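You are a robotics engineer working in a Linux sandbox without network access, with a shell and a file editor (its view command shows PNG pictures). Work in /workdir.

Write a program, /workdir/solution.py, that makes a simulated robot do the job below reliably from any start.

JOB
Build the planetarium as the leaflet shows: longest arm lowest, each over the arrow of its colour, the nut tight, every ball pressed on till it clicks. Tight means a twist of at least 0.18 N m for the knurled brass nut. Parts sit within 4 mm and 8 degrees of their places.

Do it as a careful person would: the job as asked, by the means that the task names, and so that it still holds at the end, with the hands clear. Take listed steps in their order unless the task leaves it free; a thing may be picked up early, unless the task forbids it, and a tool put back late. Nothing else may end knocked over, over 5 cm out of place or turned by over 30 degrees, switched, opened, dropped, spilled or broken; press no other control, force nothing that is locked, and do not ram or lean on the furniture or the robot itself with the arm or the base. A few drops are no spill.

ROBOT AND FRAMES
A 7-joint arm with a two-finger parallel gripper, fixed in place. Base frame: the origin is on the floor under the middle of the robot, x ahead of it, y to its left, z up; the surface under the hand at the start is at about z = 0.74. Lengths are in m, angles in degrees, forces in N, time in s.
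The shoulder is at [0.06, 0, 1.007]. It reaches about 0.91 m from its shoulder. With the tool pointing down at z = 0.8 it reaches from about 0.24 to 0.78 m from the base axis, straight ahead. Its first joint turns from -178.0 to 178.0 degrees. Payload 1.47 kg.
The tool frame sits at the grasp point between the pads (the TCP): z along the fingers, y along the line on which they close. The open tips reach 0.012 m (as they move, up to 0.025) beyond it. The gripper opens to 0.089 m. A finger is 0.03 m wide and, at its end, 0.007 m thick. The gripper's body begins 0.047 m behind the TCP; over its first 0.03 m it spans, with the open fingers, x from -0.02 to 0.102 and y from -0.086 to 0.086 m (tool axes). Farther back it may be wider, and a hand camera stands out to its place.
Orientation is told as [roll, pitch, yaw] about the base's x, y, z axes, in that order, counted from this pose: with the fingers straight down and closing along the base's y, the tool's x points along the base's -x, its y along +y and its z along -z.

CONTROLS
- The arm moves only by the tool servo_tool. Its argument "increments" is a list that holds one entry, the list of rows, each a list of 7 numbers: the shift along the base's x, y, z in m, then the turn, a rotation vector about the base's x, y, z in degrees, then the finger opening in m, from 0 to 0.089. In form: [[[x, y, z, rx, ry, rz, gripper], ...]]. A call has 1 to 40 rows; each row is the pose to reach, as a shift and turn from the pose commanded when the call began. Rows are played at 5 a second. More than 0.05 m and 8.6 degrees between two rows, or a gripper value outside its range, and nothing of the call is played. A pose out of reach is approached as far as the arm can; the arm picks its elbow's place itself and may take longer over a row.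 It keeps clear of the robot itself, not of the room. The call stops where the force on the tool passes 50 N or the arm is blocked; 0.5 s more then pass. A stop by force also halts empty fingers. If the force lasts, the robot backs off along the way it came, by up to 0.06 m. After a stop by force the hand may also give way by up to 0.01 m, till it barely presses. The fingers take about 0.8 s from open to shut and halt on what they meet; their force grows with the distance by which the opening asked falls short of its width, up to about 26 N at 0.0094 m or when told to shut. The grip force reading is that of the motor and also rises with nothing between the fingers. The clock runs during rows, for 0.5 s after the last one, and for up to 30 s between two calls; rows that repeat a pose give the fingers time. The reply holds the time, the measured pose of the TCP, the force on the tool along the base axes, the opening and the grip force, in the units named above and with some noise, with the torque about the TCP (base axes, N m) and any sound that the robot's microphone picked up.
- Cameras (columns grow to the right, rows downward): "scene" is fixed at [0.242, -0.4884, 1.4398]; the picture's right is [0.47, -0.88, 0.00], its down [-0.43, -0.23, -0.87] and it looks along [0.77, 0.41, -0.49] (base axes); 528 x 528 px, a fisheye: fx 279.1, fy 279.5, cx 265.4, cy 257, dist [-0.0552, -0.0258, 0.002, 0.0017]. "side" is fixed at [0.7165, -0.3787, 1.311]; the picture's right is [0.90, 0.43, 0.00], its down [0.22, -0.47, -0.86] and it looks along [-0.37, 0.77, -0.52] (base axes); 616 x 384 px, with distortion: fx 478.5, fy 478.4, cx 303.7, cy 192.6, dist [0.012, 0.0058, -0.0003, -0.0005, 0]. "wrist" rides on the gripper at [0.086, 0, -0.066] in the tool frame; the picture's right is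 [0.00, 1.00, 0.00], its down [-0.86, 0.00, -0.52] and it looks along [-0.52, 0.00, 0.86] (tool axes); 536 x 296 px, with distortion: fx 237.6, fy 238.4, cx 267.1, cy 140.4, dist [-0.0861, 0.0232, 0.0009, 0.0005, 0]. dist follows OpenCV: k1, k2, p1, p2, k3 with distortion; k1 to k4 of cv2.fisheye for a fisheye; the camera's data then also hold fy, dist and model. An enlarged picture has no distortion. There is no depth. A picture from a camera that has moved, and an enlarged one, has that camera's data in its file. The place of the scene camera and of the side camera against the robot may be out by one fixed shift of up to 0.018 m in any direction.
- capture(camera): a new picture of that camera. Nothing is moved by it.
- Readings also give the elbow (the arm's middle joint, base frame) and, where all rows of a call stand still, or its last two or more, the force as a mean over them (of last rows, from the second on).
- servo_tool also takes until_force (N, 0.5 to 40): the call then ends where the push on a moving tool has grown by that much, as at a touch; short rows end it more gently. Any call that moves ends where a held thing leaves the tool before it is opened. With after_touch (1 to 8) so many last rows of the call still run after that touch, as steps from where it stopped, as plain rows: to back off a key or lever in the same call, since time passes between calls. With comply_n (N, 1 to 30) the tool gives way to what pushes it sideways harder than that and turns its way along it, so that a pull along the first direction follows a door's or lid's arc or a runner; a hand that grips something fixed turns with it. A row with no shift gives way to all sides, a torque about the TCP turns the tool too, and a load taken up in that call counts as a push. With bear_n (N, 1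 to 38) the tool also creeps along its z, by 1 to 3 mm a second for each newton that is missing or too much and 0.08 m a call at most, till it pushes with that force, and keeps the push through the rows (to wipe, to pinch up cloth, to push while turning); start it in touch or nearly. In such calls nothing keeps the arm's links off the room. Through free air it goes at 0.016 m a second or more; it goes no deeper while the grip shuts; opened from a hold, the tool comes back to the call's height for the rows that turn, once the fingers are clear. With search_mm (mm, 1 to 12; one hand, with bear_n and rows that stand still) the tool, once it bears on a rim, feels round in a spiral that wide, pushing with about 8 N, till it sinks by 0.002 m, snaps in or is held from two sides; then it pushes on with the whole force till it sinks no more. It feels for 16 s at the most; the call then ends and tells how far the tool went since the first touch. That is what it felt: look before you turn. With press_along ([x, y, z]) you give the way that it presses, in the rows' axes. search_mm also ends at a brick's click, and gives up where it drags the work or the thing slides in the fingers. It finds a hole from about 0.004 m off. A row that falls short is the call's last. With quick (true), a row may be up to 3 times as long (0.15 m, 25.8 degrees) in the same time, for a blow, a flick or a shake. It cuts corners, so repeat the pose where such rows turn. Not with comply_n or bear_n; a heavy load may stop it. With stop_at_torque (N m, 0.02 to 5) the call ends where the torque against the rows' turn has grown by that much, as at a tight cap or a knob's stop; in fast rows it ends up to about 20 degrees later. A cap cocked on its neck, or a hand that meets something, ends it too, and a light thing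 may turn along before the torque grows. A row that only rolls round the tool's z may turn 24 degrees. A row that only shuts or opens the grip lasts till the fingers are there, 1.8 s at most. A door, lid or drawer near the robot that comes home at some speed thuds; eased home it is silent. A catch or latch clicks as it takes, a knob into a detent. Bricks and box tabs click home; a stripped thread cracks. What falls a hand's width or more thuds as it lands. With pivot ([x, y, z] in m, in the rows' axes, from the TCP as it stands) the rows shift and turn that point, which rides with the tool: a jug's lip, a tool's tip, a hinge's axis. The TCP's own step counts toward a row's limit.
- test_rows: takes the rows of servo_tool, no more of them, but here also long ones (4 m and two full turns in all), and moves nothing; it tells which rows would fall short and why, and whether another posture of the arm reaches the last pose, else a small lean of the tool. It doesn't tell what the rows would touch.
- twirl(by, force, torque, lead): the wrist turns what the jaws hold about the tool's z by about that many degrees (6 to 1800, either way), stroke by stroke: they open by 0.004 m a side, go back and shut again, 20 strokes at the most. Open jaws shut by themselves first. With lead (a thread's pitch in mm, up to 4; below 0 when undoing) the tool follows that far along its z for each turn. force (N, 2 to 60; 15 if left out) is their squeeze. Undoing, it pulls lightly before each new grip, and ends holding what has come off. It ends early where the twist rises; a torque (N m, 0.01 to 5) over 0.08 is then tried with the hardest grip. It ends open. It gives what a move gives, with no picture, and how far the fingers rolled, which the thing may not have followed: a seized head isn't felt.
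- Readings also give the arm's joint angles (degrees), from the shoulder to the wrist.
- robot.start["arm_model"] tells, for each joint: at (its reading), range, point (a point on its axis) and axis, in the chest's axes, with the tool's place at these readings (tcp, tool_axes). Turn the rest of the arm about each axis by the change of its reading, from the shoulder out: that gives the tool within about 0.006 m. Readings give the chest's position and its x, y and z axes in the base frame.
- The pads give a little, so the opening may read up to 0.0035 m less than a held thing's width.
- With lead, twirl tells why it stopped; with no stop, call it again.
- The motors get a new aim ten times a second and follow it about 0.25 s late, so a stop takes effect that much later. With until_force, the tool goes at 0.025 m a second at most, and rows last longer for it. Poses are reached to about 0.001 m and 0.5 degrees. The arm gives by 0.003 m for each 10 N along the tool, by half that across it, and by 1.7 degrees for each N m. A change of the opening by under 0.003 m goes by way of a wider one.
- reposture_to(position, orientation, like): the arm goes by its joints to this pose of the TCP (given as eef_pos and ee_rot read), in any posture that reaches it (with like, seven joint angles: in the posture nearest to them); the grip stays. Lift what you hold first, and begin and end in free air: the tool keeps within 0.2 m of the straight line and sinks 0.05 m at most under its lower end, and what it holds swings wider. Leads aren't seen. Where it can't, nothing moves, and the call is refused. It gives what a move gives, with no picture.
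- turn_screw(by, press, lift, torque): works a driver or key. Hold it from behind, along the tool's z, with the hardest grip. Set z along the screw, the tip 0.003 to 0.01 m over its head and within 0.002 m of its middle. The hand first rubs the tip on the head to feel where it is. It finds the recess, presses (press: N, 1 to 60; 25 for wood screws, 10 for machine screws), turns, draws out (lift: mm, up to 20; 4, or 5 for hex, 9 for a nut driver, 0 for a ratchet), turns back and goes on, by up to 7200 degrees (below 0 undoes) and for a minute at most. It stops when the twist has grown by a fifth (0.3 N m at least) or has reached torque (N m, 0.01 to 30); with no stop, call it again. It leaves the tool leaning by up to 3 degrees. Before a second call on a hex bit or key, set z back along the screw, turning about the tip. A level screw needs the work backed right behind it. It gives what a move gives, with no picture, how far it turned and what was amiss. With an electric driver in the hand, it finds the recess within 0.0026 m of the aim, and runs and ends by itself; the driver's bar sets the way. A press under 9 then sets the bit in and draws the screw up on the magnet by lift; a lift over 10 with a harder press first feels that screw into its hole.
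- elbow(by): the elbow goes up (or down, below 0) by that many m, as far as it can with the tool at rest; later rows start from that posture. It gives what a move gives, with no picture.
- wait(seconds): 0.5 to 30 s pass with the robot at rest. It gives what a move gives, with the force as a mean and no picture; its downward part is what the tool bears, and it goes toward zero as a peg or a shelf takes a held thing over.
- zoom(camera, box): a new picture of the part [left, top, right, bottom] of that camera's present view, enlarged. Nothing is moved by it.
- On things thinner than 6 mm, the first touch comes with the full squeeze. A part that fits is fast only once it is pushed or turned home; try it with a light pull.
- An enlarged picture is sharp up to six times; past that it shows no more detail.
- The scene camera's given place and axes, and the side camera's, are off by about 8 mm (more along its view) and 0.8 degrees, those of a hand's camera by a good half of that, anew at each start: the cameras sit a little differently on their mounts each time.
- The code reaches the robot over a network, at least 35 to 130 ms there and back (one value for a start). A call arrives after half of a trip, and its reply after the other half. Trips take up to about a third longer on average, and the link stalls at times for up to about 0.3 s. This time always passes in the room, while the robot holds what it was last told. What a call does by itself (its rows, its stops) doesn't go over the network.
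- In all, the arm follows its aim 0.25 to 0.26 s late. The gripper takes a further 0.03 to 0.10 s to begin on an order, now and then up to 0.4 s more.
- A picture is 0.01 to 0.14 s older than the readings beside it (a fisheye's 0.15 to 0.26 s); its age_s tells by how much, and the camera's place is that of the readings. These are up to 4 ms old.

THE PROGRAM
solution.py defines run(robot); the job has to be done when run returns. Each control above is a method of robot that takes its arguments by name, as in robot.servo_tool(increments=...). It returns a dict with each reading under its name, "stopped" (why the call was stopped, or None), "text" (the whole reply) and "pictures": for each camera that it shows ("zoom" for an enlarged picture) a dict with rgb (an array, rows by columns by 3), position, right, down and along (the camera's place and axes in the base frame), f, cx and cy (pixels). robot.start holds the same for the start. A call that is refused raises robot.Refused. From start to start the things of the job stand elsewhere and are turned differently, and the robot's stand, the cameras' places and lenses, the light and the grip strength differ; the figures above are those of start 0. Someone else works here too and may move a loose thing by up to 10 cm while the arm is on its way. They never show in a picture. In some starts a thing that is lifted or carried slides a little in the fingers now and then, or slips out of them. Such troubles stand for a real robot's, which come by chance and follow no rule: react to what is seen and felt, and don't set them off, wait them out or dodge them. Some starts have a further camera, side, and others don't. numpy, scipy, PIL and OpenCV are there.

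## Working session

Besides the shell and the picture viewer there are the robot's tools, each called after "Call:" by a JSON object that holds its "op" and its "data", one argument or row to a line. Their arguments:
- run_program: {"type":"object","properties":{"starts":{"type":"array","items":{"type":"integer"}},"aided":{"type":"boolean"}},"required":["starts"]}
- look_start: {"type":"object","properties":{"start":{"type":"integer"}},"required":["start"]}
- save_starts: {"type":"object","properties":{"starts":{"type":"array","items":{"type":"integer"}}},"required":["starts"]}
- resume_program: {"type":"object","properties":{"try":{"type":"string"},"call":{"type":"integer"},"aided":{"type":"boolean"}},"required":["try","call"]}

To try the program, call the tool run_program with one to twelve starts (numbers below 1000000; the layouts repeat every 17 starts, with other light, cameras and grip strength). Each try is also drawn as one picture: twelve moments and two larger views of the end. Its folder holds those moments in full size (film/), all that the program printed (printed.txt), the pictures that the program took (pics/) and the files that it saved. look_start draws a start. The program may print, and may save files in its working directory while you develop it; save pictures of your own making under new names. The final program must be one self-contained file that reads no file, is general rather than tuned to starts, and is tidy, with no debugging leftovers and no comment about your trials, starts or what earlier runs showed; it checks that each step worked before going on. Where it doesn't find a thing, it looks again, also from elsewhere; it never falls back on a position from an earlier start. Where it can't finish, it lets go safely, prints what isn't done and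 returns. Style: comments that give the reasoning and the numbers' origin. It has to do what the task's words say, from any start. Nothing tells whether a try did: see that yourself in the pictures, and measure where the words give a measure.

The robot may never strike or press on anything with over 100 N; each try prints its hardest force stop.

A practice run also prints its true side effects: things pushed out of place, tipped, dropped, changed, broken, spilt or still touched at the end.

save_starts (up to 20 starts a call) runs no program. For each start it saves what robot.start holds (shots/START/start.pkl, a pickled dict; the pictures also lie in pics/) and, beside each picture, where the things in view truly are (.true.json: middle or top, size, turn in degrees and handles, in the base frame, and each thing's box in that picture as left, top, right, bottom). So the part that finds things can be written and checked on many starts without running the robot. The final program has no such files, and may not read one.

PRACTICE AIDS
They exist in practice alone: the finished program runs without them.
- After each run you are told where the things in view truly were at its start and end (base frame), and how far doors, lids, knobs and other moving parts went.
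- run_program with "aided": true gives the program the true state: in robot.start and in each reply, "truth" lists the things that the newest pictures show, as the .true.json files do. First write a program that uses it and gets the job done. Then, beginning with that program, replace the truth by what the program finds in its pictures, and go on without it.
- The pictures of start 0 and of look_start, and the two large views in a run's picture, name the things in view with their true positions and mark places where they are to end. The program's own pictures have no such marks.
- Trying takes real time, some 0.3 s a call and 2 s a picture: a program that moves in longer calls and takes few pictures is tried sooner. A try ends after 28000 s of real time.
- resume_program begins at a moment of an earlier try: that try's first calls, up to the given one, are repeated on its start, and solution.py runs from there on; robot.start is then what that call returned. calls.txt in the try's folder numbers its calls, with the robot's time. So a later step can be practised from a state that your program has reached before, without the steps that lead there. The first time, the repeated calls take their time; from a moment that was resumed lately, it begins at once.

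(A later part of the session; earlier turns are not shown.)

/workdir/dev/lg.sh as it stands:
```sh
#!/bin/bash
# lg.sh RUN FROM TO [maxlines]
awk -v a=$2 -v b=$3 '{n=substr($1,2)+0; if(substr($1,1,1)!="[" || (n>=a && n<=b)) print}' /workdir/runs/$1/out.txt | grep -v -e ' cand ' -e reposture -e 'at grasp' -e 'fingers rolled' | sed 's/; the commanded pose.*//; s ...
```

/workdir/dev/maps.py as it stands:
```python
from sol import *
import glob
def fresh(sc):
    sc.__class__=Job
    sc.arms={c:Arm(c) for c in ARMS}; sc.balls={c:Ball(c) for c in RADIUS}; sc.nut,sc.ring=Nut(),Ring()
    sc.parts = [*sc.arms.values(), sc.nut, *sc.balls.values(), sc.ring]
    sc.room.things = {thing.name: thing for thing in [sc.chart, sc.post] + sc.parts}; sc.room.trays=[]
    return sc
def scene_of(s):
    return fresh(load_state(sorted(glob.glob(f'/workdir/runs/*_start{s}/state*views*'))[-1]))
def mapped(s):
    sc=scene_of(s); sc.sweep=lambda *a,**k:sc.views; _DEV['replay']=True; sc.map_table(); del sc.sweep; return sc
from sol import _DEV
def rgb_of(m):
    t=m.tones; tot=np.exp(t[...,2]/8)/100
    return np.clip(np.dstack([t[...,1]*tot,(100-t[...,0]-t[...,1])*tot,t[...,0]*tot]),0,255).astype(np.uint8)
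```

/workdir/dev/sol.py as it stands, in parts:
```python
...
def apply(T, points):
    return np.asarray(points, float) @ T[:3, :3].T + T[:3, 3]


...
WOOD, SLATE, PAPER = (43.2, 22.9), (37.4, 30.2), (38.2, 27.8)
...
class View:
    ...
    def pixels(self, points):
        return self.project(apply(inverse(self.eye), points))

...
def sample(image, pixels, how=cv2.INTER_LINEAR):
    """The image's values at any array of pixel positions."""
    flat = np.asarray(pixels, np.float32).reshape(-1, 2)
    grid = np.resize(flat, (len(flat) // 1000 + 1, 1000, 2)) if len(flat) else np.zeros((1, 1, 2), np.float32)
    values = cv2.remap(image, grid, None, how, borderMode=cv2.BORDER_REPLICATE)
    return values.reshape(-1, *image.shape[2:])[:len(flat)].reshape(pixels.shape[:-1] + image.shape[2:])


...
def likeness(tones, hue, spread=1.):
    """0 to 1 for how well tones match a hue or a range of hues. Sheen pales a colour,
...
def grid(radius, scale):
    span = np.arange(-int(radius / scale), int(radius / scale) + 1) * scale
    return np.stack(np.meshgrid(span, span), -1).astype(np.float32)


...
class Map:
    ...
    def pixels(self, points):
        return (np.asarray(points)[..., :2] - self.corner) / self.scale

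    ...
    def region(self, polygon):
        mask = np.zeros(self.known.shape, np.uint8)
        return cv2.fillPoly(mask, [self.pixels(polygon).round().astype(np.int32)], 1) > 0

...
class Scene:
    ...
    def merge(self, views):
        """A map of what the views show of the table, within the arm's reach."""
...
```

View /workdir/v/a.png

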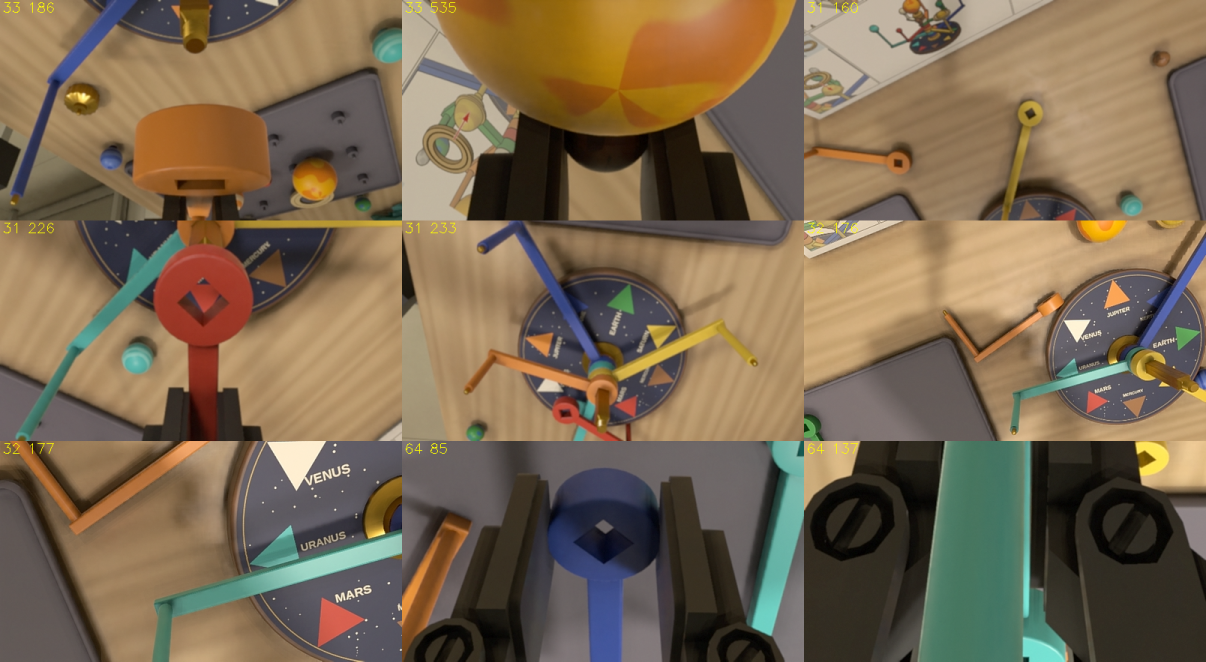

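```bash
cd /workdir && dev/lg.sh 018_start28 335 375 14 150 | grep -e orient -e confirm; dev/lg.sh 018_start29 384 408 30 170| grep -v chart; cd dev; cat > t.py <<'EOF'
from maps import *
import sol
sol.log=lambda *a:None
ims=[]
for s in (43,17,18,19,20,21,22,23,24,25,27,28,29,31,32,33,64):
    sc=mapped(s); m=sc.merge(sc.views); t=m.tones
    wood=(likeness(t,WOOD,1.2)>.4)&m.known; w=np.median(t[wood],0)
    out=[]
    for tr in sc.room.trays:
        v=t[m.region(apply(tr.pose,tr.marks[0]*.9))&m.known]; out.append(np.percentile(v-(0,0,w[2]),[15,50,85],axis=0).T.round(1).tolist())
    print(s,'wood',w.round(1),*out[:1])
    if s==43:
        cv2.imwrite('../v/a.png',cv2.resize(rgb_of(m)[::-1],None,fx=.6,fy=.6,interpolation=cv2.INTER_AREA))
        for p in ((400,350),(430,-330)): print('  ',np.median(sample(t,m.pixels(np.array(p)+grid(60,3.).reshape(-1,2))),0)-(0,0,w[2]))
    import pickle; pickle.dump((m.tones.astype(np.float16),m.known),open(f'/tmp/tones{s}.pkl','wb'))
EOF
python3 t.py
```

```text
[350 631s] confirm sun 1.0 [356.54 -154.32 764.3] [-0.23 0.49 -0.77] [-0. -0. -0.]
[353 635s] orient sun 0.88 spare -4.69 tilt 42.46 -75.62 evidence 3.35
[356 644s] orient sun 0.83 spare -4.72 tilt 43.51 53.07 evidence 7.1
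[360 656s] orient sun 0.8 spare -4.75 tilt 43.51 53.07 evidence 7.32
[363 664s] orient sun 0.73 spare -4.73 tilt 44.07 54.86 evidence 6.65
[384 715s] stub in hand 8.02 8.56
[384 715s] grip red planet 1.0 [-0.47 0.27 20.84] [-0.76 0.27 0.79] [-0.01 6.91 -0.11] 17.2
[386 715s] arm red arm 0.96 [-0.16 0.03 0.05] [0.01 -0.22 -0.11] pin [0.16 0.35 0.37]
[393 724s] over seat [-0.93 0.5 9.32] 0.07
[394 728s] stopped in row 16: force
[394 728s] lower [0.07 -0.2 6.22] [-0.3 0.4 0.6]
[395 730s] lower [-0.3 0. 6.4] [-3.91 1.23 13.81]
[396 732s] TROUBLE red planet it did not click
[401 742s] stub in hand 7.86 8.14
[401 742s] grip red planet 1.0 [-0.44 0.23 18.62] [0.02 -0.04 -2.22] [-0.92 -7.82 0.36] 16.5
[403 742s] arm red arm 1.0 [-0.44 -0.01 -0.06] [0. -0.09 -0.39] pin [-0.02 0.8 0.08]
[406 746s] over seat [0.32 -0.1 9.27] 0.15
[407 750s] heard: snap stopped in row 16: force
[407 750s] lower [1.02 -0.4 6.57] [0.7 0.3 1.4]
43 wood [42.7 23.2 45.9]
   [34.82 33.11 -1.97]
   [35.3  32.63 -3.43]
17 wood [43.7 22.7 46.5] [[36.5, 36.7, 36.9], [31.2, 31.4, 31.6], [-3.4, -2.2, -1.8]]
18 wood [43.8 22.3 46.9] [[36.3, 36.4, 36.7], [31.2, 31.5, 31.6], [-4.7, -3.3, -2.4]]
19 wood [43.7 22.4 46.1] [[36.3, 36.4, 36.8], [31.0, 31.4, 31.6], [-4.4, -2.5, -1.6]]
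20 wood [44.1 22.1 47. ] [[36.7, 36.9, 37.7], [30.2, 31.0, 31.2], [-4.0, -2.2, -1.5]]
21 wood [44.  22.5 46.5] [[36.3, 36.5, 36.6], [31.4, 31.6, 31.7], [-2.9, -1.8, -1.2]]
22 wood [44.  22.3 45.9] [[36.5, 36.6, 36.8], [31.0, 31.3, 31.4], [-3.9, -2.4, -1.8]]
23 wood [44.  22.3 45.9] [[36.3, 36.4, 36.6], [31.3, 31.5, 31.7], [-3.2, -2.4, -1.9]]
24 wood [43.9 22.5 46.3] [[36.4, 36.6, 37.0], [30.9, 31.4, 31.6], [-5.3, -3.8, -3.1]]
25 wood [44.  22.5 46.9] [[36.2, 36.3, 36.5], [31.5, 31.7, 31.8], [-3.8, -2.8, -2.2]]
27 wood [44.  22.6 45. ] [[36.2, 36.3, 36.7], [31.6, 32.0, 32.2], [-4.0, -2.8, -2.2]]
28 wood [44.2 22.4 46.2] [[36.5, 36.7, 37.1], [30.9, 31.4, 31.7], [-5.0, -3.5, -2.8]]
29 wood [43.9 22.3 46.6] [[36.2, 36.3, 36.5], [31.2, 31.4, 31.6], [-3.9, -2.3, -1.2]]
31 wood [44.2 22.2 46.6] [[36.7, 36.8, 37.1], [30.9, 31.2, 31.3], [-3.6, -2.6, -1.9]]
32 wood [43.4 22.5 47.5] [[36.2, 36.3, 36.6], [31.1, 31.5, 31.7], [-5.2, -3.7, -2.6]]
33 wood [44.1 22.3 46. ] [[36.5, 36.8, 38.3], [29.6, 31.1, 31.5], [-5.4, -3.9, -2.2]]
64 wood [43.9 22.4 46.5] [[36.2, 36.3, 36.5], [31.5, 31.7, 31.9], [-3.7, -2.7, -1.8]]
```

View /workdir/v/a.png

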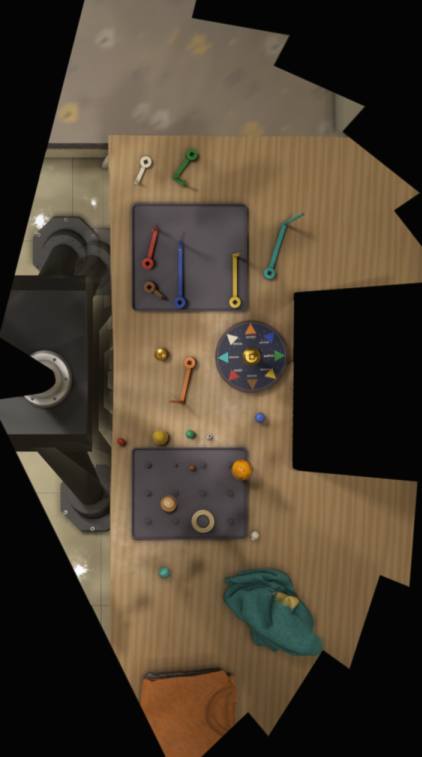

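```bash
cd /workdir; ls; wc -l src/*.py; cat src/00_head.py src/10_geometry.py src/15_parts.py
```

```text
build.py
dev
pics
runs
shots
solution.py
src
start0
v
     7 src/00_head.py
   122 src/10_geometry.py
   173 src/15_parts.py
   206 src/20_robot.py
   158 src/30_room.py
   295 src/40_camera.py
   162 src/45_map.py
   252 src/50_survey.py
   192 src/55_look.py
   209 src/60_grasp.py
   259 src/70_job.py
    13 src/90_run.py
  2048 total
"""Builds the planetarium in the order of its leaflet.

Everything is found with the hand camera. Its mounting error is first measured on the
star chart's arrows. A sweep over the table then gives a map of the parts and of what is
in the way. Each part is looked at again just before it is gripped, measured in the hand,
and brought down on its place with a limit on the force.
"""
import cv2
import numpy as np
from scipy import ndimage
from scipy.spatial.transform import Rotation

X, Y, Z = np.eye(3)


class Trouble(Exception):
    """A step did not work out; the message says which."""


# ------------------------------------------------------------------ geometry
# Lengths are in mm and angles in degrees; poses are 4 x 4 matrices.

def rot(vector):
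    return Rotation.from_rotvec(np.radians(vector)).as_matrix()


def rotvec(matrix):
    return np.degrees(Rotation.from_matrix(matrix).as_rotvec())


def pose(turn=np.eye(3), place=(0, 0, 0)):
    T = np.eye(4)
    T[:3, :3], T[:3, 3] = turn, place
    return T


def inverse(T):
    return pose(T[:3, :3].T, -T[:3, :3].T @ T[:3, 3])


def apply(T, points):
    return np.asarray(points, float) @ T[:3, :3].T + T[:3, 3]


def shifted(T, by):
    return pose(T[:3, :3], T[:3, 3] + by)


def norm(v):
    return np.linalg.norm(v, axis=-1)


def unit(v):
    return v / np.maximum(norm(v), 1e-12)[..., None]


def wrap(angle):
    return (angle + 180) % 360 - 180


def bearing(v):
    return np.degrees(np.arctan2(v[..., 1], v[..., 0]))


def heading(angle):
    a = np.radians(angle)
    return np.stack([np.cos(a), np.sin(a), np.zeros_like(a)], -1)


def angle_between(a, b):
    return np.degrees(np.arccos(np.clip((unit(a) * unit(b)).sum(-1), -1, 1)))


def tilt_of(T):
    return angle_between(T[:3, 2], Z)


def swing(a, b):
    """The shortest turn that takes direction a to direction b."""
    axis = np.cross(a, b)
    if norm(axis) < 1e-9:
        axis = np.cross(a, X if abs(unit(a)[0]) < 0.9 else Y)
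    return rot(unit(axis) * angle_between(a, b))


def apart(A, B):
    """Distance and angle between two poses."""
    return norm(A[:3, 3] - B[:3, 3]), norm(rotvec(B[:3, :3] @ A[:3, :3].T))


def between(A, B, share):
    turn = rot(share * rotvec(B[:3, :3] @ A[:3, :3].T)) @ A[:3, :3]
    return pose(turn, A[:3, 3] + share * (B[:3, 3] - A[:3, 3]))


def pointing_down(yaw, lean=0):
    """Tool axes with the camera on the side opposite to yaw. A positive lean swings
    the hand away from its camera's side, so that the camera looks more steeply down."""
    return rot(yaw * Z) @ rot(lean * Y) @ np.diag([-1., 1., -1.])


def circle(radius, z=0., x=0., y=0., n=48):
    return radius * heading(np.arange(n) * 360 / n) + (x, y, z)


def cylinder(radius, low, high, x=0., y=0.):
    return np.vstack([circle(radius, low, x, y), circle(radius, high, x, y)])


def corners(x0, x1, y0, y1, z0, z1):
    return np.array([[x, y, z] for x in (x0, x1) for y in (y0, y1) for z in (z0, z1)], float)


def beads(a, b, radius, spacing=None):
    """A rod as a row of spheres (x, y, z, radius), for clearance sums."""
    a, b = np.asarray(a, float), np.asarray(b, float)
    n = int(np.ceil(norm(b - a) / (spacing or radius))) + 1
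    return with_radius(np.linspace(a, b, n), radius)


def with_radius(points, radius):
    points = np.atleast_2d(points)
    return np.column_stack([points, np.full(len(points), radius)])


def moved(T, spheres):
    return np.column_stack([apply(T, spheres[:, :3]), spheres[:, 3]])



# ------------------------------------------------------------------ the kit
# Sizes were measured in enlarged pictures. A part has solids (convex point sets, whose
# outlines show in a picture), marks (polygons on its faces) and beads (for clearance).

ARMS = ("blue", "teal", "yellow", "orange", "red", "green", "white", "brown")   # longest first
ARROWS = ("green", "blue", "orange", "white", "teal", "red", "brown", "yellow")  # anticlockwise
RADIUS = {"sun": 24, "red": 9, "green": 11, "white": 10.5, "brown": 8, "moon": 6.5,     # in the leaflet's order
          "blue": 12.5, "teal": 13, "yellow": 16, "orange": 19}
CHART, COLLAR, POST_TOP = 18, 34, 138.5     # heights over the table
HUB = 12                                    # height of an arm's hub, and of the nut's rim
TRAY_FLOOR, TRAY_RIM = 6, 8.5

# A hue is the red and the blue share of a colour, in per cent; shadows hardly change it.
# These were measured with the white balance that gives the arrows the hues listed here.
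ARROW_HUE = {"green": (27.7, 23.6), "blue": (23.6, 48.7), "orange": (54.6, 14), "white": (38, 27.6),
             "teal": (21.5, 36), "red": (60.3, 17.4), "brown": (48, 19.8), "yellow": (48.4, 13)}
ARM_HUE = {"blue": (25, 47), "teal": (24.5, 35), "yellow": (49, 12.7), "orange": (54, 15),
           "red": (65, 14), "green": (26, 22.4), "white": (38.3, 27.3), "brown": (50, 17.5)}
# The balls are patterned, so each has a range of hues.
BALL_HUE = {"sun": ((56, 10), (61, 5)), "orange": ((45, 21), (57.5, 11)), "yellow": ((50.3, 12), (52, 10)),
            "teal": ((25.5, 34), (20, 37)), "blue": ((26.5, 43), (24.4, 46.5)), "green": ((23, 36), (27, 21)),
            "white": ((39.3, 26.5), (41, 24.5)), "red": ((61, 16.5), (67.5, 12.2)),
            "brown": ((48.8, 19.2), (52, 16)), "moon": ((37.8, 28.7), (36.5, 30.2))}
WOOD, SLATE, PAPER = (43.2, 22.9), (37.4, 30.2), (38.2, 27.8)


class Part:
    """top is the radius and height of the circle by which a part is known from above."""
    pose = None         # on the table or on the model
    grip = None         # in the tool frame, while it is held
    seated = False
    oriented = False    # whether it has been seen which way a ball's stub points
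    length = 0          # of an arm's beam
    merit, leads = 1., ()           # how surely it was seen, and where else it may be
    ruled_out = np.empty((0, 4))    # spheres in which a close look did not find it
    shapes, marks = (), ()
    roughness = 0.7     # how far its edges may lie off those of the model, in a good fit

    def solids(self, eye):
        return self.shapes

    def cover(self, eye):
        """What of it hides other things."""
        return self.solids(eye)

    def spheres(self):
        return moved(self.pose, self.beads)


class Chart(Part):
    """The base: origin on the table under the post, x towards the green arrow."""
    name = "star chart"
    arrow = np.array([[56.96, -14.27, CHART], [83.26, 0, CHART], [56.96, 14.27, CHART]])
    beads = with_radius(np.vstack([circle(r, 7, n=r // 2) for r in (22, 37, 52, 67, 80)]), 12)

    def __init__(self):
        self.marks = [self.arrow @ rot(45 * k * Z).T for k in range(8)]


class Post(Part):
    name = "post"
    shapes = (cylinder(22, CHART, 26), cylinder(14, CHART, COLLAR),
              corners(-5, 5, -5, 5, COLLAR, 126.4), cylinder(4, 126, POST_TOP))
    beads = np.vstack([beads((0, 0, COLLAR), (0, 0, 123), 7, 4), beads((0, 0, 128), (0, 0, POST_TOP - 3), 4),
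                       with_radius(circle(13, 24, n=10), 10)])

    def __init__(self, chart):
        self.chart = chart

    @property
    def pose(self):
        return self.chart.pose


class Arm(Part):
    """Origin in the middle of the hub's underside, x along the beam."""

    def __init__(self, colour):
        self.name, self.colour, self.level = colour + " arm", colour, ARMS.index(colour)
        self.length, self.hue, self.top = 146 - 15 * self.level, ARM_HUE[colour], (14, HUB)
        self.arrow = 45 * ARROWS.index(colour)
        # The risers bring all planets' pins to one height. A pin is given by its foot.
        self.pins = {colour: np.array([self.length, 0, 100. - HUB * self.level])}
        hub, beam = cylinder(14, 0, HUB), corners(10, self.length + 5, -5, 5, 1, 7)
        self.shapes = [hub, beam]
        self.beads = [with_radius(circle(8, 6, n=10), 6.5), beads((14, 0, 4), (self.length + 1, 0, 4), 5.3, 4)]
        if colour == "green":
            self.pins["moon"] = np.array([self.length, 29, 44.])
            self.shapes.append(corners(self.length - 5, self.length + 5, 0, 34, 1, 7))
            self.beads.append(beads((self.length, 0, 4), (self.length, 30, 4), 5.3, 4))
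        for x, y, z in self.pins.values():
            self.shapes += [cylinder(3.5, 7, z, x, y),
                            np.vstack([cylinder(1.75, z, z + 4.8, x, y), circle(0.8, z + 6, x, y)])]
            self.beads.append(beads((x, y, 7), (x, y, z + 3), 3.8))
        self.beads = np.vstack(self.beads)
        # The square hole is cut so that the arm points along its arrow.
        self.marks = [circle(5.2 * 2 ** 0.5, HUB, n=4) @ rot((45 - self.arrow) * Z).T]


class Nut(Part):
    """Origin in the middle of its underside."""
    name, hue, top, roughness = "nut", ((51.3, 12), (55, 7.6)), (15, HUB), 1.6     # it is fluted
    pins = {"sun": np.array([0, 0, 19.5])}
    shapes = (cylinder(14.7, 0, HUB), cylinder(6, HUB, 19.5), cylinder(1.75, 19.5, 24.5))
    beads = np.vstack([with_radius(circle(8.5, 6, n=10), 7), with_radius((0, 0, 18), 7)])


class Ring(Part):
    """Origin in the middle of its underside."""
    name, hue, top = "ring", (43, 22.5), (28, 4)
    shapes = (cylinder(28, 0, 4),)
    marks = (circle(16.5, 4),)
    beads = with_radius(circle(24, 2, n=30), 4.5)


class Ball(Part):
    """Origin at the centre; the stub with the hole points along -z, once that has been seen."""

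    def __init__(self, colour):
        self.colour, self.radius, self.hue = colour, RADIUS[colour], BALL_HUE[colour]
        self.top = (self.radius, 0)
        self.name = colour if colour in ("sun", "moon") else colour + " planet"
        self.depth = np.sqrt(self.radius ** 2 - 25) + 4     # from the centre to the stub's end
        self.shapes = [cylinder(5, -self.depth, 4 - self.depth)]
        self.beads = np.array([[0, 0, 0, self.radius], [0, 0, 4 - self.depth, 5]])
        self.flange = []
        if colour == "yellow":                              # has a flange for the ring
            self.flange = [(18.5, 4, 60, -2)]
            self.shapes.append(cylinder(18.5, -5, -3))
            self.top = (17.5, 0)
            self.beads = np.vstack([self.beads, with_radius(circle(15.5, -4, n=16), 3)])

    def solids(self, eye):
        share = (self.radius / norm(eye)) ** 2
        limb = circle(self.radius * np.sqrt(1 - share), n=72) @ swing(Z, eye).T + share * eye
        return [limb] + self.shapes * self.oriented

    def height(self, tilt):
        """Of the centre, when the ball touches level ground with its stub so far from straight down."""
        cos, sin, _ = heading(tilt).T
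        rims = [(5, self.depth)] + [(radius, out) for radius, out, *_ in self.flange]
        return np.max([self.radius + 0 * cos] + [out * cos + radius * sin for radius, out in rims], 0)


class Tray(Part):
    """A shallow tray; origin on the table under its middle, x along its longer side."""

    def __init__(self, name, width, pegs):
        self.name, self.half = name, np.array([145, width / 2])
        x, y = self.half
        self.marks = [np.array([[-x, -y, 8], [x, -y, 8], [x, y, 8], [-x, y, 8]])]
        self.beads = np.reshape([[(x, y, 8, 6.5), (x, y, 17, 2.5)] for x, y in pegs], (-1, 4))


class Leaflet(Part):
    """Origin in the middle of its lower edge; it leans back along y."""
    name = "leaflet"
    slope = np.array([0, np.cos(np.radians(62)), np.sin(np.radians(62))])
    marks = (np.array([-205 * X, 205 * X, 205 * X + 300 * slope, -205 * X + 300 * slope]),)
    beads = with_radius(np.arange(-210, 211, 15)[:, None] * X + 12 * np.cross(slope, X), 15)
    beads = (beads + np.outer(np.arange(10, 311, 15), [*slope, 0])[:, None]).reshape(-1, 4)

    def cover(self, eye):
        return [self.marks[0] * (1.06, 1, 1)]


class Cloth(Part):
    pose = np.eye(4)

    def __init__(self, name, spheres):
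        self.name, self.beads = name, spheres
```

```bash
cd /workdir; cat src/20_robot.py src/30_room.py
```

```text
# ------------------------------------------------------------------ the robot

OPEN = 89.
# The hand camera's nominal place in the tool frame (columns: right, down, along).
MOUNT = pose(rot(-31.09 * Y) @ rot(90 * Z), (86.4, 0, -66.3))


def finger_reach(gap):
    """How far the tips lie beyond the TCP: each finger swings on 55 mm links,
    which gives the stated 12 mm when open and 25 mm at most."""
    return np.sqrt(55 ** 2 - (gap / 2 - 9) ** 2) - 30


def hand_boxes(gap):
    """The hand as boxes (x0, x1, y0, y1, z0, z1) in the tool frame, from the stated
    sizes and from pictures of it. The first four are the fingers."""
    g, tip = gap / 2, finger_reach(gap)
    elbow = 54 + 0.36 * gap
    side = [(-16, 16, g, g + 7, tip - 42, tip), (-10, 10, g + 7, g + 14, tip - 42, tip - 11),
            (-17, 17, min(g, 14), g + 22, -60, tip - 40), (-17, 17, g + 22, g + 36, -70, tip - 52),
            (-10, 10, 40, elbow, -100, tip - 58)]
    boxes = [b for x0, x1, y0, y1, z0, z1 in side
             for b in ((x0, x1, y0, y1, z0, z1), (x0, x1, -y1, -y0, z0, z1))]
    return np.array(boxes + [
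        (-22, 22, -53, 53, -77, -47), (-38, 38, -53, 53, -150, -77),     # body
        (-57, -25, -19, 19, -118, -76),                                  # box on its back
        (68, 104, -16, 16, -86, -48),                                    # camera
        (55, 75, -7, 7, -106, -78), (35, 55, -7, 7, -125, -95),          # its stick
        (-48, 48, -55, 55, -290, -150)], float)                          # wrist


class Chain:
    """The arm's kinematics, from robot.start, for many postures at once."""

    def __init__(self, start):
        model = start["arm_model"]
        chest = pose(np.array(start["chest axes"]).T, 1000 * np.array(start["chest position"]))
        self.points = apply(chest, 1000 * np.array(model["point"]))
        self.axes = unit(np.array(model["axis"]) @ chest[:3, :3].T)
        self.at = np.array(model["at"], float)
        self.tool = chest @ pose(rot(rotvec(np.array(model["tool_axes"]).T)),
                                 1000 * np.array(model["tcp"]))
        self.shoulder = self.points[0]
        # Plans keep 10 degrees off every stop. They also keep the elbow bent and the
        # wrist short of straight, where the joints would have to race.
        self.low, self.high = np.array(model["range"], float).T + [[10], [-10]]
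        self.low[3], self.low[5] = 28, 8

    def forward(self, joints):
        """Tool poses, and each joint's point and axis."""
        n = len(joints)
        R, p = np.tile(np.eye(3), (n, 1, 1)), np.zeros((n, 3))
        points, axes = np.empty((n, 7, 3)), np.empty((n, 7, 3))
        for j, (point, axis) in enumerate(zip(self.points, self.axes)):
            points[:, j], axes[:, j] = R @ point + p, R @ axis
            R = R @ rot((joints[:, j] - self.at[j])[:, None] * axis)
            p = points[:, j] - R @ point
        T = np.tile(np.eye(4), (n, 1, 1))
        T[:, :3, :3], T[:, :3, 3] = R, p
        return T @ self.tool, points, axes

    def solve(self, goals, near=None):
        """Joint angles for each tool pose, with the elbow as upright as may be,
        and whether the pose is reached."""
        goals = np.asarray(goals).reshape(-1, 4, 4)
        if near is None:
            q = np.tile([0., 10, 0, 100, 0, 70, 0], (len(goals), 1))
            q[:, 0] = bearing(goals[:, :3, 3] - 250 * goals[:, :3, 2] - self.shoulder)
            upright = np.array([swing(T[:3, 2], -Z) @ T[:3, 0] for T in goals])
            q[:, 6] = wrap(q[:, 0] - bearing(upright))
        else:
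            q = np.broadcast_to(near, (len(goals), 7))
        q = np.clip(q, self.low, self.high)
        for step in range(36):
            T, points, axes = self.forward(q)
            # 4 mm count as much as one degree.
            miss = np.hstack([(goals[:, :3, 3] - T[:, :3, 3]) / 4,
                              rotvec(goals[:, :3, :3] @ T[:, :3, :3].transpose(0, 2, 1))])
            J = np.concatenate([np.cross(axes, T[:, None, :3, 3] - points) * np.pi / 720, axes], 2)
            slope = (J @ miss[..., None])[..., 0]
            pull = 3e-3 if step < 26 else 0
            slope[:, 2] -= pull * q[:, 2]
            held = ((q <= self.low) & (slope < 0)) | ((q >= self.high) & (slope > 0))
            damping = 2e-3 + 1e4 * held + pull * (np.arange(7) == 2)
            H = J @ J.transpose(0, 2, 1) + damping[:, :, None] * np.eye(7)
            change = np.linalg.solve(H, slope[..., None])[..., 0]
            change /= np.maximum(1, np.abs(change).max(1, keepdims=True) / 20)
            q = np.clip(q + change, self.low, self.high)
        return q, norm(miss) < 0.15

    @staticmethod
    def strain(joints):
        """0 for an easy posture; grows with a swung elbow, a stretched arm or a flat wrist."""
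        q = np.atleast_2d(joints)
        return (np.abs(q[:, 2]) / 40 + np.maximum(0, 45 - q[:, 3]) / 20
                + np.maximum(0, 25 - q[:, 5]) / 15 + np.maximum(0, np.abs(q[:, 6]) - 140) / 40
                + np.maximum(0, q[:, 3] - 160) / 15)


class Hand:
    """The robot's controls, in absolute poses."""

    def __init__(self, robot):
        self.robot = robot
        self.chain = Chain(robot.start)
        self.heard = ""
        self.note(robot.start)
        self.aim = self.pose.copy()     # what the robot takes to be the commanded pose
        self.opening = OPEN

    def note(self, reply):
        turn = Rotation.from_euler("xyz", reply["ee_rot"], degrees=True).as_matrix()
        self.pose = pose(turn @ pointing_down(0), 1000 * np.array(reply["eef_pos"]))
        self.joints = np.array(reply["joint angles"], float)
        self.gap = 1000 * reply["finger_gap"]
        self.force = np.array(reply.get("mean force", reply["force"]), float)
        self.stopped = reply["stopped"] or ""
        self.text = reply["text"]
        self.heard += self.text.partition("heard:")[2].partition("\n")[0]

    def heard_snap(self):
        return "snap" in self.heard or "click" in self.heard

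    def rows(self, poses):
        return [[[*map(float, (T[:3, 3] - self.aim[:3, 3]) / 1000),
                  *map(float, rotvec(T[:3, :3] @ self.aim[:3, :3].T)),
                  float(self.opening / 1000)] for T in poses]]

    def play(self, poses, opening=None, rest=1, **options):
        """Go through the poses, five a second. False if the robot stopped short."""
        if opening is not None:
            self.opening = float(np.clip(opening, 0, OPEN))
        poses = list(poses) + [poses[-1]] * rest
        while poses:
            # A row is a turn from the call's start, so a call stays well under half a turn.
            far = [i for i, T in enumerate(poses) if apart(self.aim, T)[1] > 165]
            count = min([40] + far)
            now, poses = poses[:count], poses[count:]
            self.note(self.robot.servo_tool(increments=self.rows(now), **options))
            short = self.stopped or "out of reach" in self.text
            if short or "bear_n" in options:
                self.aim = self.pose.copy()
                return not short
            self.aim = now[-1].copy()
        return True

    def line(self, goal, step=20., opening=None, rest=1, **options):
        """A straight move, step mm a row."""
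        distance, angle = apart(self.aim, goal)
        n = max(1, int(np.ceil(max(distance / step, angle / 7))))
        poses = [between(self.aim, goal, (i + 1) / n) for i in range(n)]
        return self.play(poses, opening, rest, **options)

    def reposture(self, goal, joints):
        """Go by the joints. A wide swing is made in parts, as the robot allows 0.2 m off the chord."""
        count = int(np.abs(joints - self.joints)[0] / 70) + 1
        postures = np.linspace(self.joints, joints, count + 1)[1:]
        for T, like in zip([*self.chain.forward(postures)[0][:-1], goal], postures):
            angles = Rotation.from_matrix(T[:3, :3] @ pointing_down(0)).as_euler("xyz", degrees=True)
            try:
                self.note(self.robot.reposture_to(position=(T[:3, 3] / 1000).tolist(),
                                                  orientation=angles.tolist(), like=like.tolist()))
            except self.robot.Refused:
                return False
            log("  reposture", self.joints, np.abs(like - self.joints).max())
            self.aim = self.pose.copy() if self.stopped else T.copy()
            if self.stopped:
                return False
        return True

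    def grip(self, opening):
        return self.play([self.aim], opening, rest=2)

    def twirl(self, **how):
        self.note(self.robot.twirl(**how))
        self.aim, self.opening = self.pose.copy(), self.gap

    def settle(self, goal, within, tries=6):
        """The joints stick and slip by some 0.5 mm at the tool, so close in on the
        goal by its reading; within is the sideways error that will do."""
        for _ in range(tries):
            miss = goal[:3, 3] - self.pose[:3, 3]
            distance, angle = apart(self.pose, goal)
            if norm(miss[:2]) < within and distance < within + 0.8 and angle < 0.5:
                return True
            self.trim(0.7)
            self.line(goal, 5)
        return False

    def trim(self, share):
        """At rest in free air, a steady gap between aim and reading is an error of the aim."""
        self.aim = between(self.aim, self.pose, share)

    def wait(self, seconds=0.5):
        self.note(self.robot.wait(seconds=seconds))

    def reaches(self, poses):
        """The robot's own verdict on a path."""
        picks = np.unique(np.linspace(0, len(poses) - 1, min(len(poses), 12)).round().astype(int))
        try:
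            reply = self.robot.test_rows(increments=self.rows([poses[i] for i in picks]))
        except self.robot.Refused:
            return True
        return "would fall short" not in reply["text"]


# ------------------------------------------------------------------ clearance and paths

class Room:
    """What is known to stand on the table, as spheres, and how far the hand keeps from it."""

    def __init__(self, hand):
        self.hand = hand
        self.table = 740.       # as stated; measured once the star chart is found
        self.fog = 150.         # until the table is mapped, anything might stand this high
        self.trays = []
        self.things = {}        # name: anything with a spheres() method
        self.load = None        # spheres of the held part, in the tool frame
        foot = hand.chain.shoulder * (1, 1, 0)
        self.column = beads(foot + 700 * Z, foot + 1020 * Z, 75, 40)

    def spheres(self, skip=()):
        return np.vstack([self.column] + [t.spheres() for name, t in self.things.items()
                                          if name not in skip and t.pose is not None])

    def ground(self, points):
        """The height of the table or tray under each point."""
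        points = np.asarray(points, float)
        height = np.full(points.shape[:-1], self.table)
        for tray in self.trays:
            inward = (tray.half - np.abs(apply(inverse(tray.pose), points)[..., :2])).min(-1)
            height = height + np.where(inward > 7, TRAY_FLOOR, TRAY_RIM) * (inward > -1.5)
        return height

    def clearance(self, poses, gap, skip=(), load=None, tips=0., horizon=30.):
        """For each tool pose, the least distance of hand and load to anything (up to
        horizon). The fingertips may come nearer to the floor by tips."""
        poses = np.asarray(poses).reshape(-1, 4, 4)
        boxes = hand_boxes(gap)
        middle, half = (boxes[:, ::2] + boxes[:, 1::2]) / 2, (boxes[:, 1::2] - boxes[:, ::2]) / 2
        points = np.vstack([corners(*b) for b in boxes]) @ poses[:, :3, :3].transpose(0, 2, 1)
        points += poses[:, None, :3, 3]
        height = points[..., 2] - self.ground(points) - self.fog
        height[:, :16] += tips
        least = np.minimum(height.min(1), horizon)
        spheres = self.spheres(skip)
        for i, T in enumerate(poses):
            local = (spheres[:, :3] - T[:3, 3]) @ T[:3, :3]
            near = (np.abs(local - (23, 0, -132)) - spheres[:, 3:] < np.add((81, 87, 158), horizon)).all(1)
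            if near.any():
                beyond = np.abs(local[near, None] - middle) - half
                distance = norm(np.maximum(beyond, 0)) + np.minimum(beyond.max(-1), 0)
                least[i] = min(least[i], (distance.min(1) - spheres[near, 3]).min())
            if load is not None:
                low, high = load[:, :3].min(0), load[:, :3].max(0)
                reach = spheres[:, 3:] + load[:, 3].max() + horizon
                near = ((local > low - reach) & (local < high + reach)).all(1)
                if near.any():
                    distance = norm(local[near, None] - load[:, :3]) - load[:, 3] - spheres[near, 3:]
                    least[i] = min(least[i], distance.min())
                world = apply(T, load[:, :3])
                least[i] = min(least[i], (world[:, 2] - load[:, 3] - self.ground(world) - self.fog).min())
        return least

    def arm_clearance(self, joints):
        """The same for the forearm and wrist links, which are about 100 mm thick."""
        points = self.hand.chain.forward(np.atleast_2d(joints))[1]
        share = np.linspace(0.3, 1, 5)[:, None]
        links = points[:, 3, None] * (1 - share) + points[:, 5, None] * share
        spheres = self.spheres()[len(self.column):]
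        spheres = spheres[spheres[:, 2] + spheres[:, 3] > self.table + 60]
        least = links[..., 2].min(1) - self.table
        if len(spheres):
            least = np.minimum(least, (norm(links[:, :, None] - spheres[:, :3]) - spheres[:, 3]).min((1, 2)))
        return least - 70

    def raised(self, T, joints, height):
        """The pose lifted to a height, and drawn in as far as the reach there demands."""
        if T[2, 3] >= height - 5:
            return T, joints
        inward = unit((self.hand.chain.shoulder - T[:3, 3]) * (1, 1, 0))
        tries = [shifted(T, (height - T[2, 3]) * Z + d * inward) for d in (0, 15, 30, 50, 75, 110, -30, -60)]
        q, ok = self.hand.chain.solve(tries, joints)
        return (tries[ok.argmax()], q[ok.argmax()]) if ok.any() else (None, None)

    def route(self, goal, joints, gap, by_joints):
        """The lowest clear way to the goal, as the pose to rise to, the pose to sink from
        and the posture there. Straight legs keep 20 mm from everything, less only near an
        end that is itself closer; a crossing by the joints is less exact and keeps 35 mm."""
        hand = self.hand
        start = hand.aim
        ends = [self.clearance(T, g, load=self.load)[0] for T, g in ((start, hand.gap), (goal, gap))]
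        lowest = min(start[2, 3], goal[2, 3])
        heights = [self.table + h for h in (80, 120, 160, 200, 240, 280, 330, 380) if self.table + h > lowest + 15]
        for height in [lowest] + heights:
            (A, qa), (B, qb) = self.raised(start, hand.joints, height), self.raised(goal, joints, height)
            if A is None or B is None:
                continue
            if by_joints:
                crossing = hand.chain.forward(np.linspace(qa, qb, int(np.abs(qb - qa).max() / 2.5) + 2))[0]
                if self.clearance(crossing, hand.gap, load=self.load, horizon=40).min() < 35:
                    continue
            up, on = straight(start, A), straight(B, goal) + ([] if by_joints else straight(A, B))
            path = np.array(up + on)
            need = np.full(len(path), 20.)
            for end, room in zip((start, goal), ends):
                way = norm(path[:, :3, 3] - end[:3, 3])
                aside = norm(path[:, :2, 3] - end[:2, 3])
                need = np.minimum(need, min(room, 6) - 2 + 0.02 * way + 0.3 * aside)
            # The fingers take their new opening only once the hand is up.
            if (np.concatenate([self.clearance(up, hand.gap, load=self.load),
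                                self.clearance(on, max(gap, hand.gap), load=self.load)]) >= need).all():
                return A, B, qb
        return None

    def travel(self, goal, opening=None, rest=2):
        """Bring the hand to a pose in free air. False if there is no way or the move was stopped."""
        hand = self.hand
        joints, ok = hand.chain.solve(goal)
        near, near_ok = hand.chain.solve(goal, hand.joints)
        if near_ok[0] and (not ok[0] or hand.chain.strain(near)[0] < hand.chain.strain(joints)[0] + 0.7):
            joints, ok = near, near_ok
        if not ok[0]:
            log("no IK for", goal[:3, 3])
            return False
        # In straight moves the elbow drifts and the wrist can't unwind, so long ones go by the joints.
        swivel = np.abs(joints[0] - hand.joints)
        far = swivel[[0, 2, 4]].max() > 35 or swivel[6] > 130 or apart(hand.aim, goal)[0] > 300
        step = 45 if self.load is None else 36
        for by_joints in (far, not far):
            way = self.route(goal, joints[0], opening or hand.gap, by_joints)
            if way is None:
                continue
            A, B, posture = way
            up, down = paced(hand.aim, A, step), paced(B, goal, step) or [goal]
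            if by_joints:
                if up and not hand.play(up, rest=0):
                    return False
                if hand.reposture(B, posture):
                    return hand.play(down, opening, rest)
                if hand.stopped:
                    return False
            elif hand.reaches(up + paced(A, B, step) + down):
                if up and opening not in (None, hand.opening):
                    return hand.play(up, rest=0) and hand.play(paced(A, B, step) + down, opening, rest)
                return hand.play(up + paced(A, B, step) + down, opening, rest)
        log("no way to", goal[:3, 3])
        return False


def straight(A, B):
    distance, angle = apart(A, B)
    return [between(A, B, share) for share in np.linspace(0, 1, int(max(distance / 12, angle / 3)) + 2)]


def paced(A, B, step):
    """Rows from one pose to another, within the robot's limits per row and eased at both ends."""
    distance, angle = apart(A, B)
    if distance < 0.01 and angle < 0.01:
        return []
    n = int(np.ceil(max(distance / step, angle / 8) + 1))
    speed = np.minimum(1, np.minimum(np.arange(n) + 1, n - np.arange(n)) / 2)
    return [between(A, B, share) for share in np.cumsum(speed) / speed.sum()]
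```

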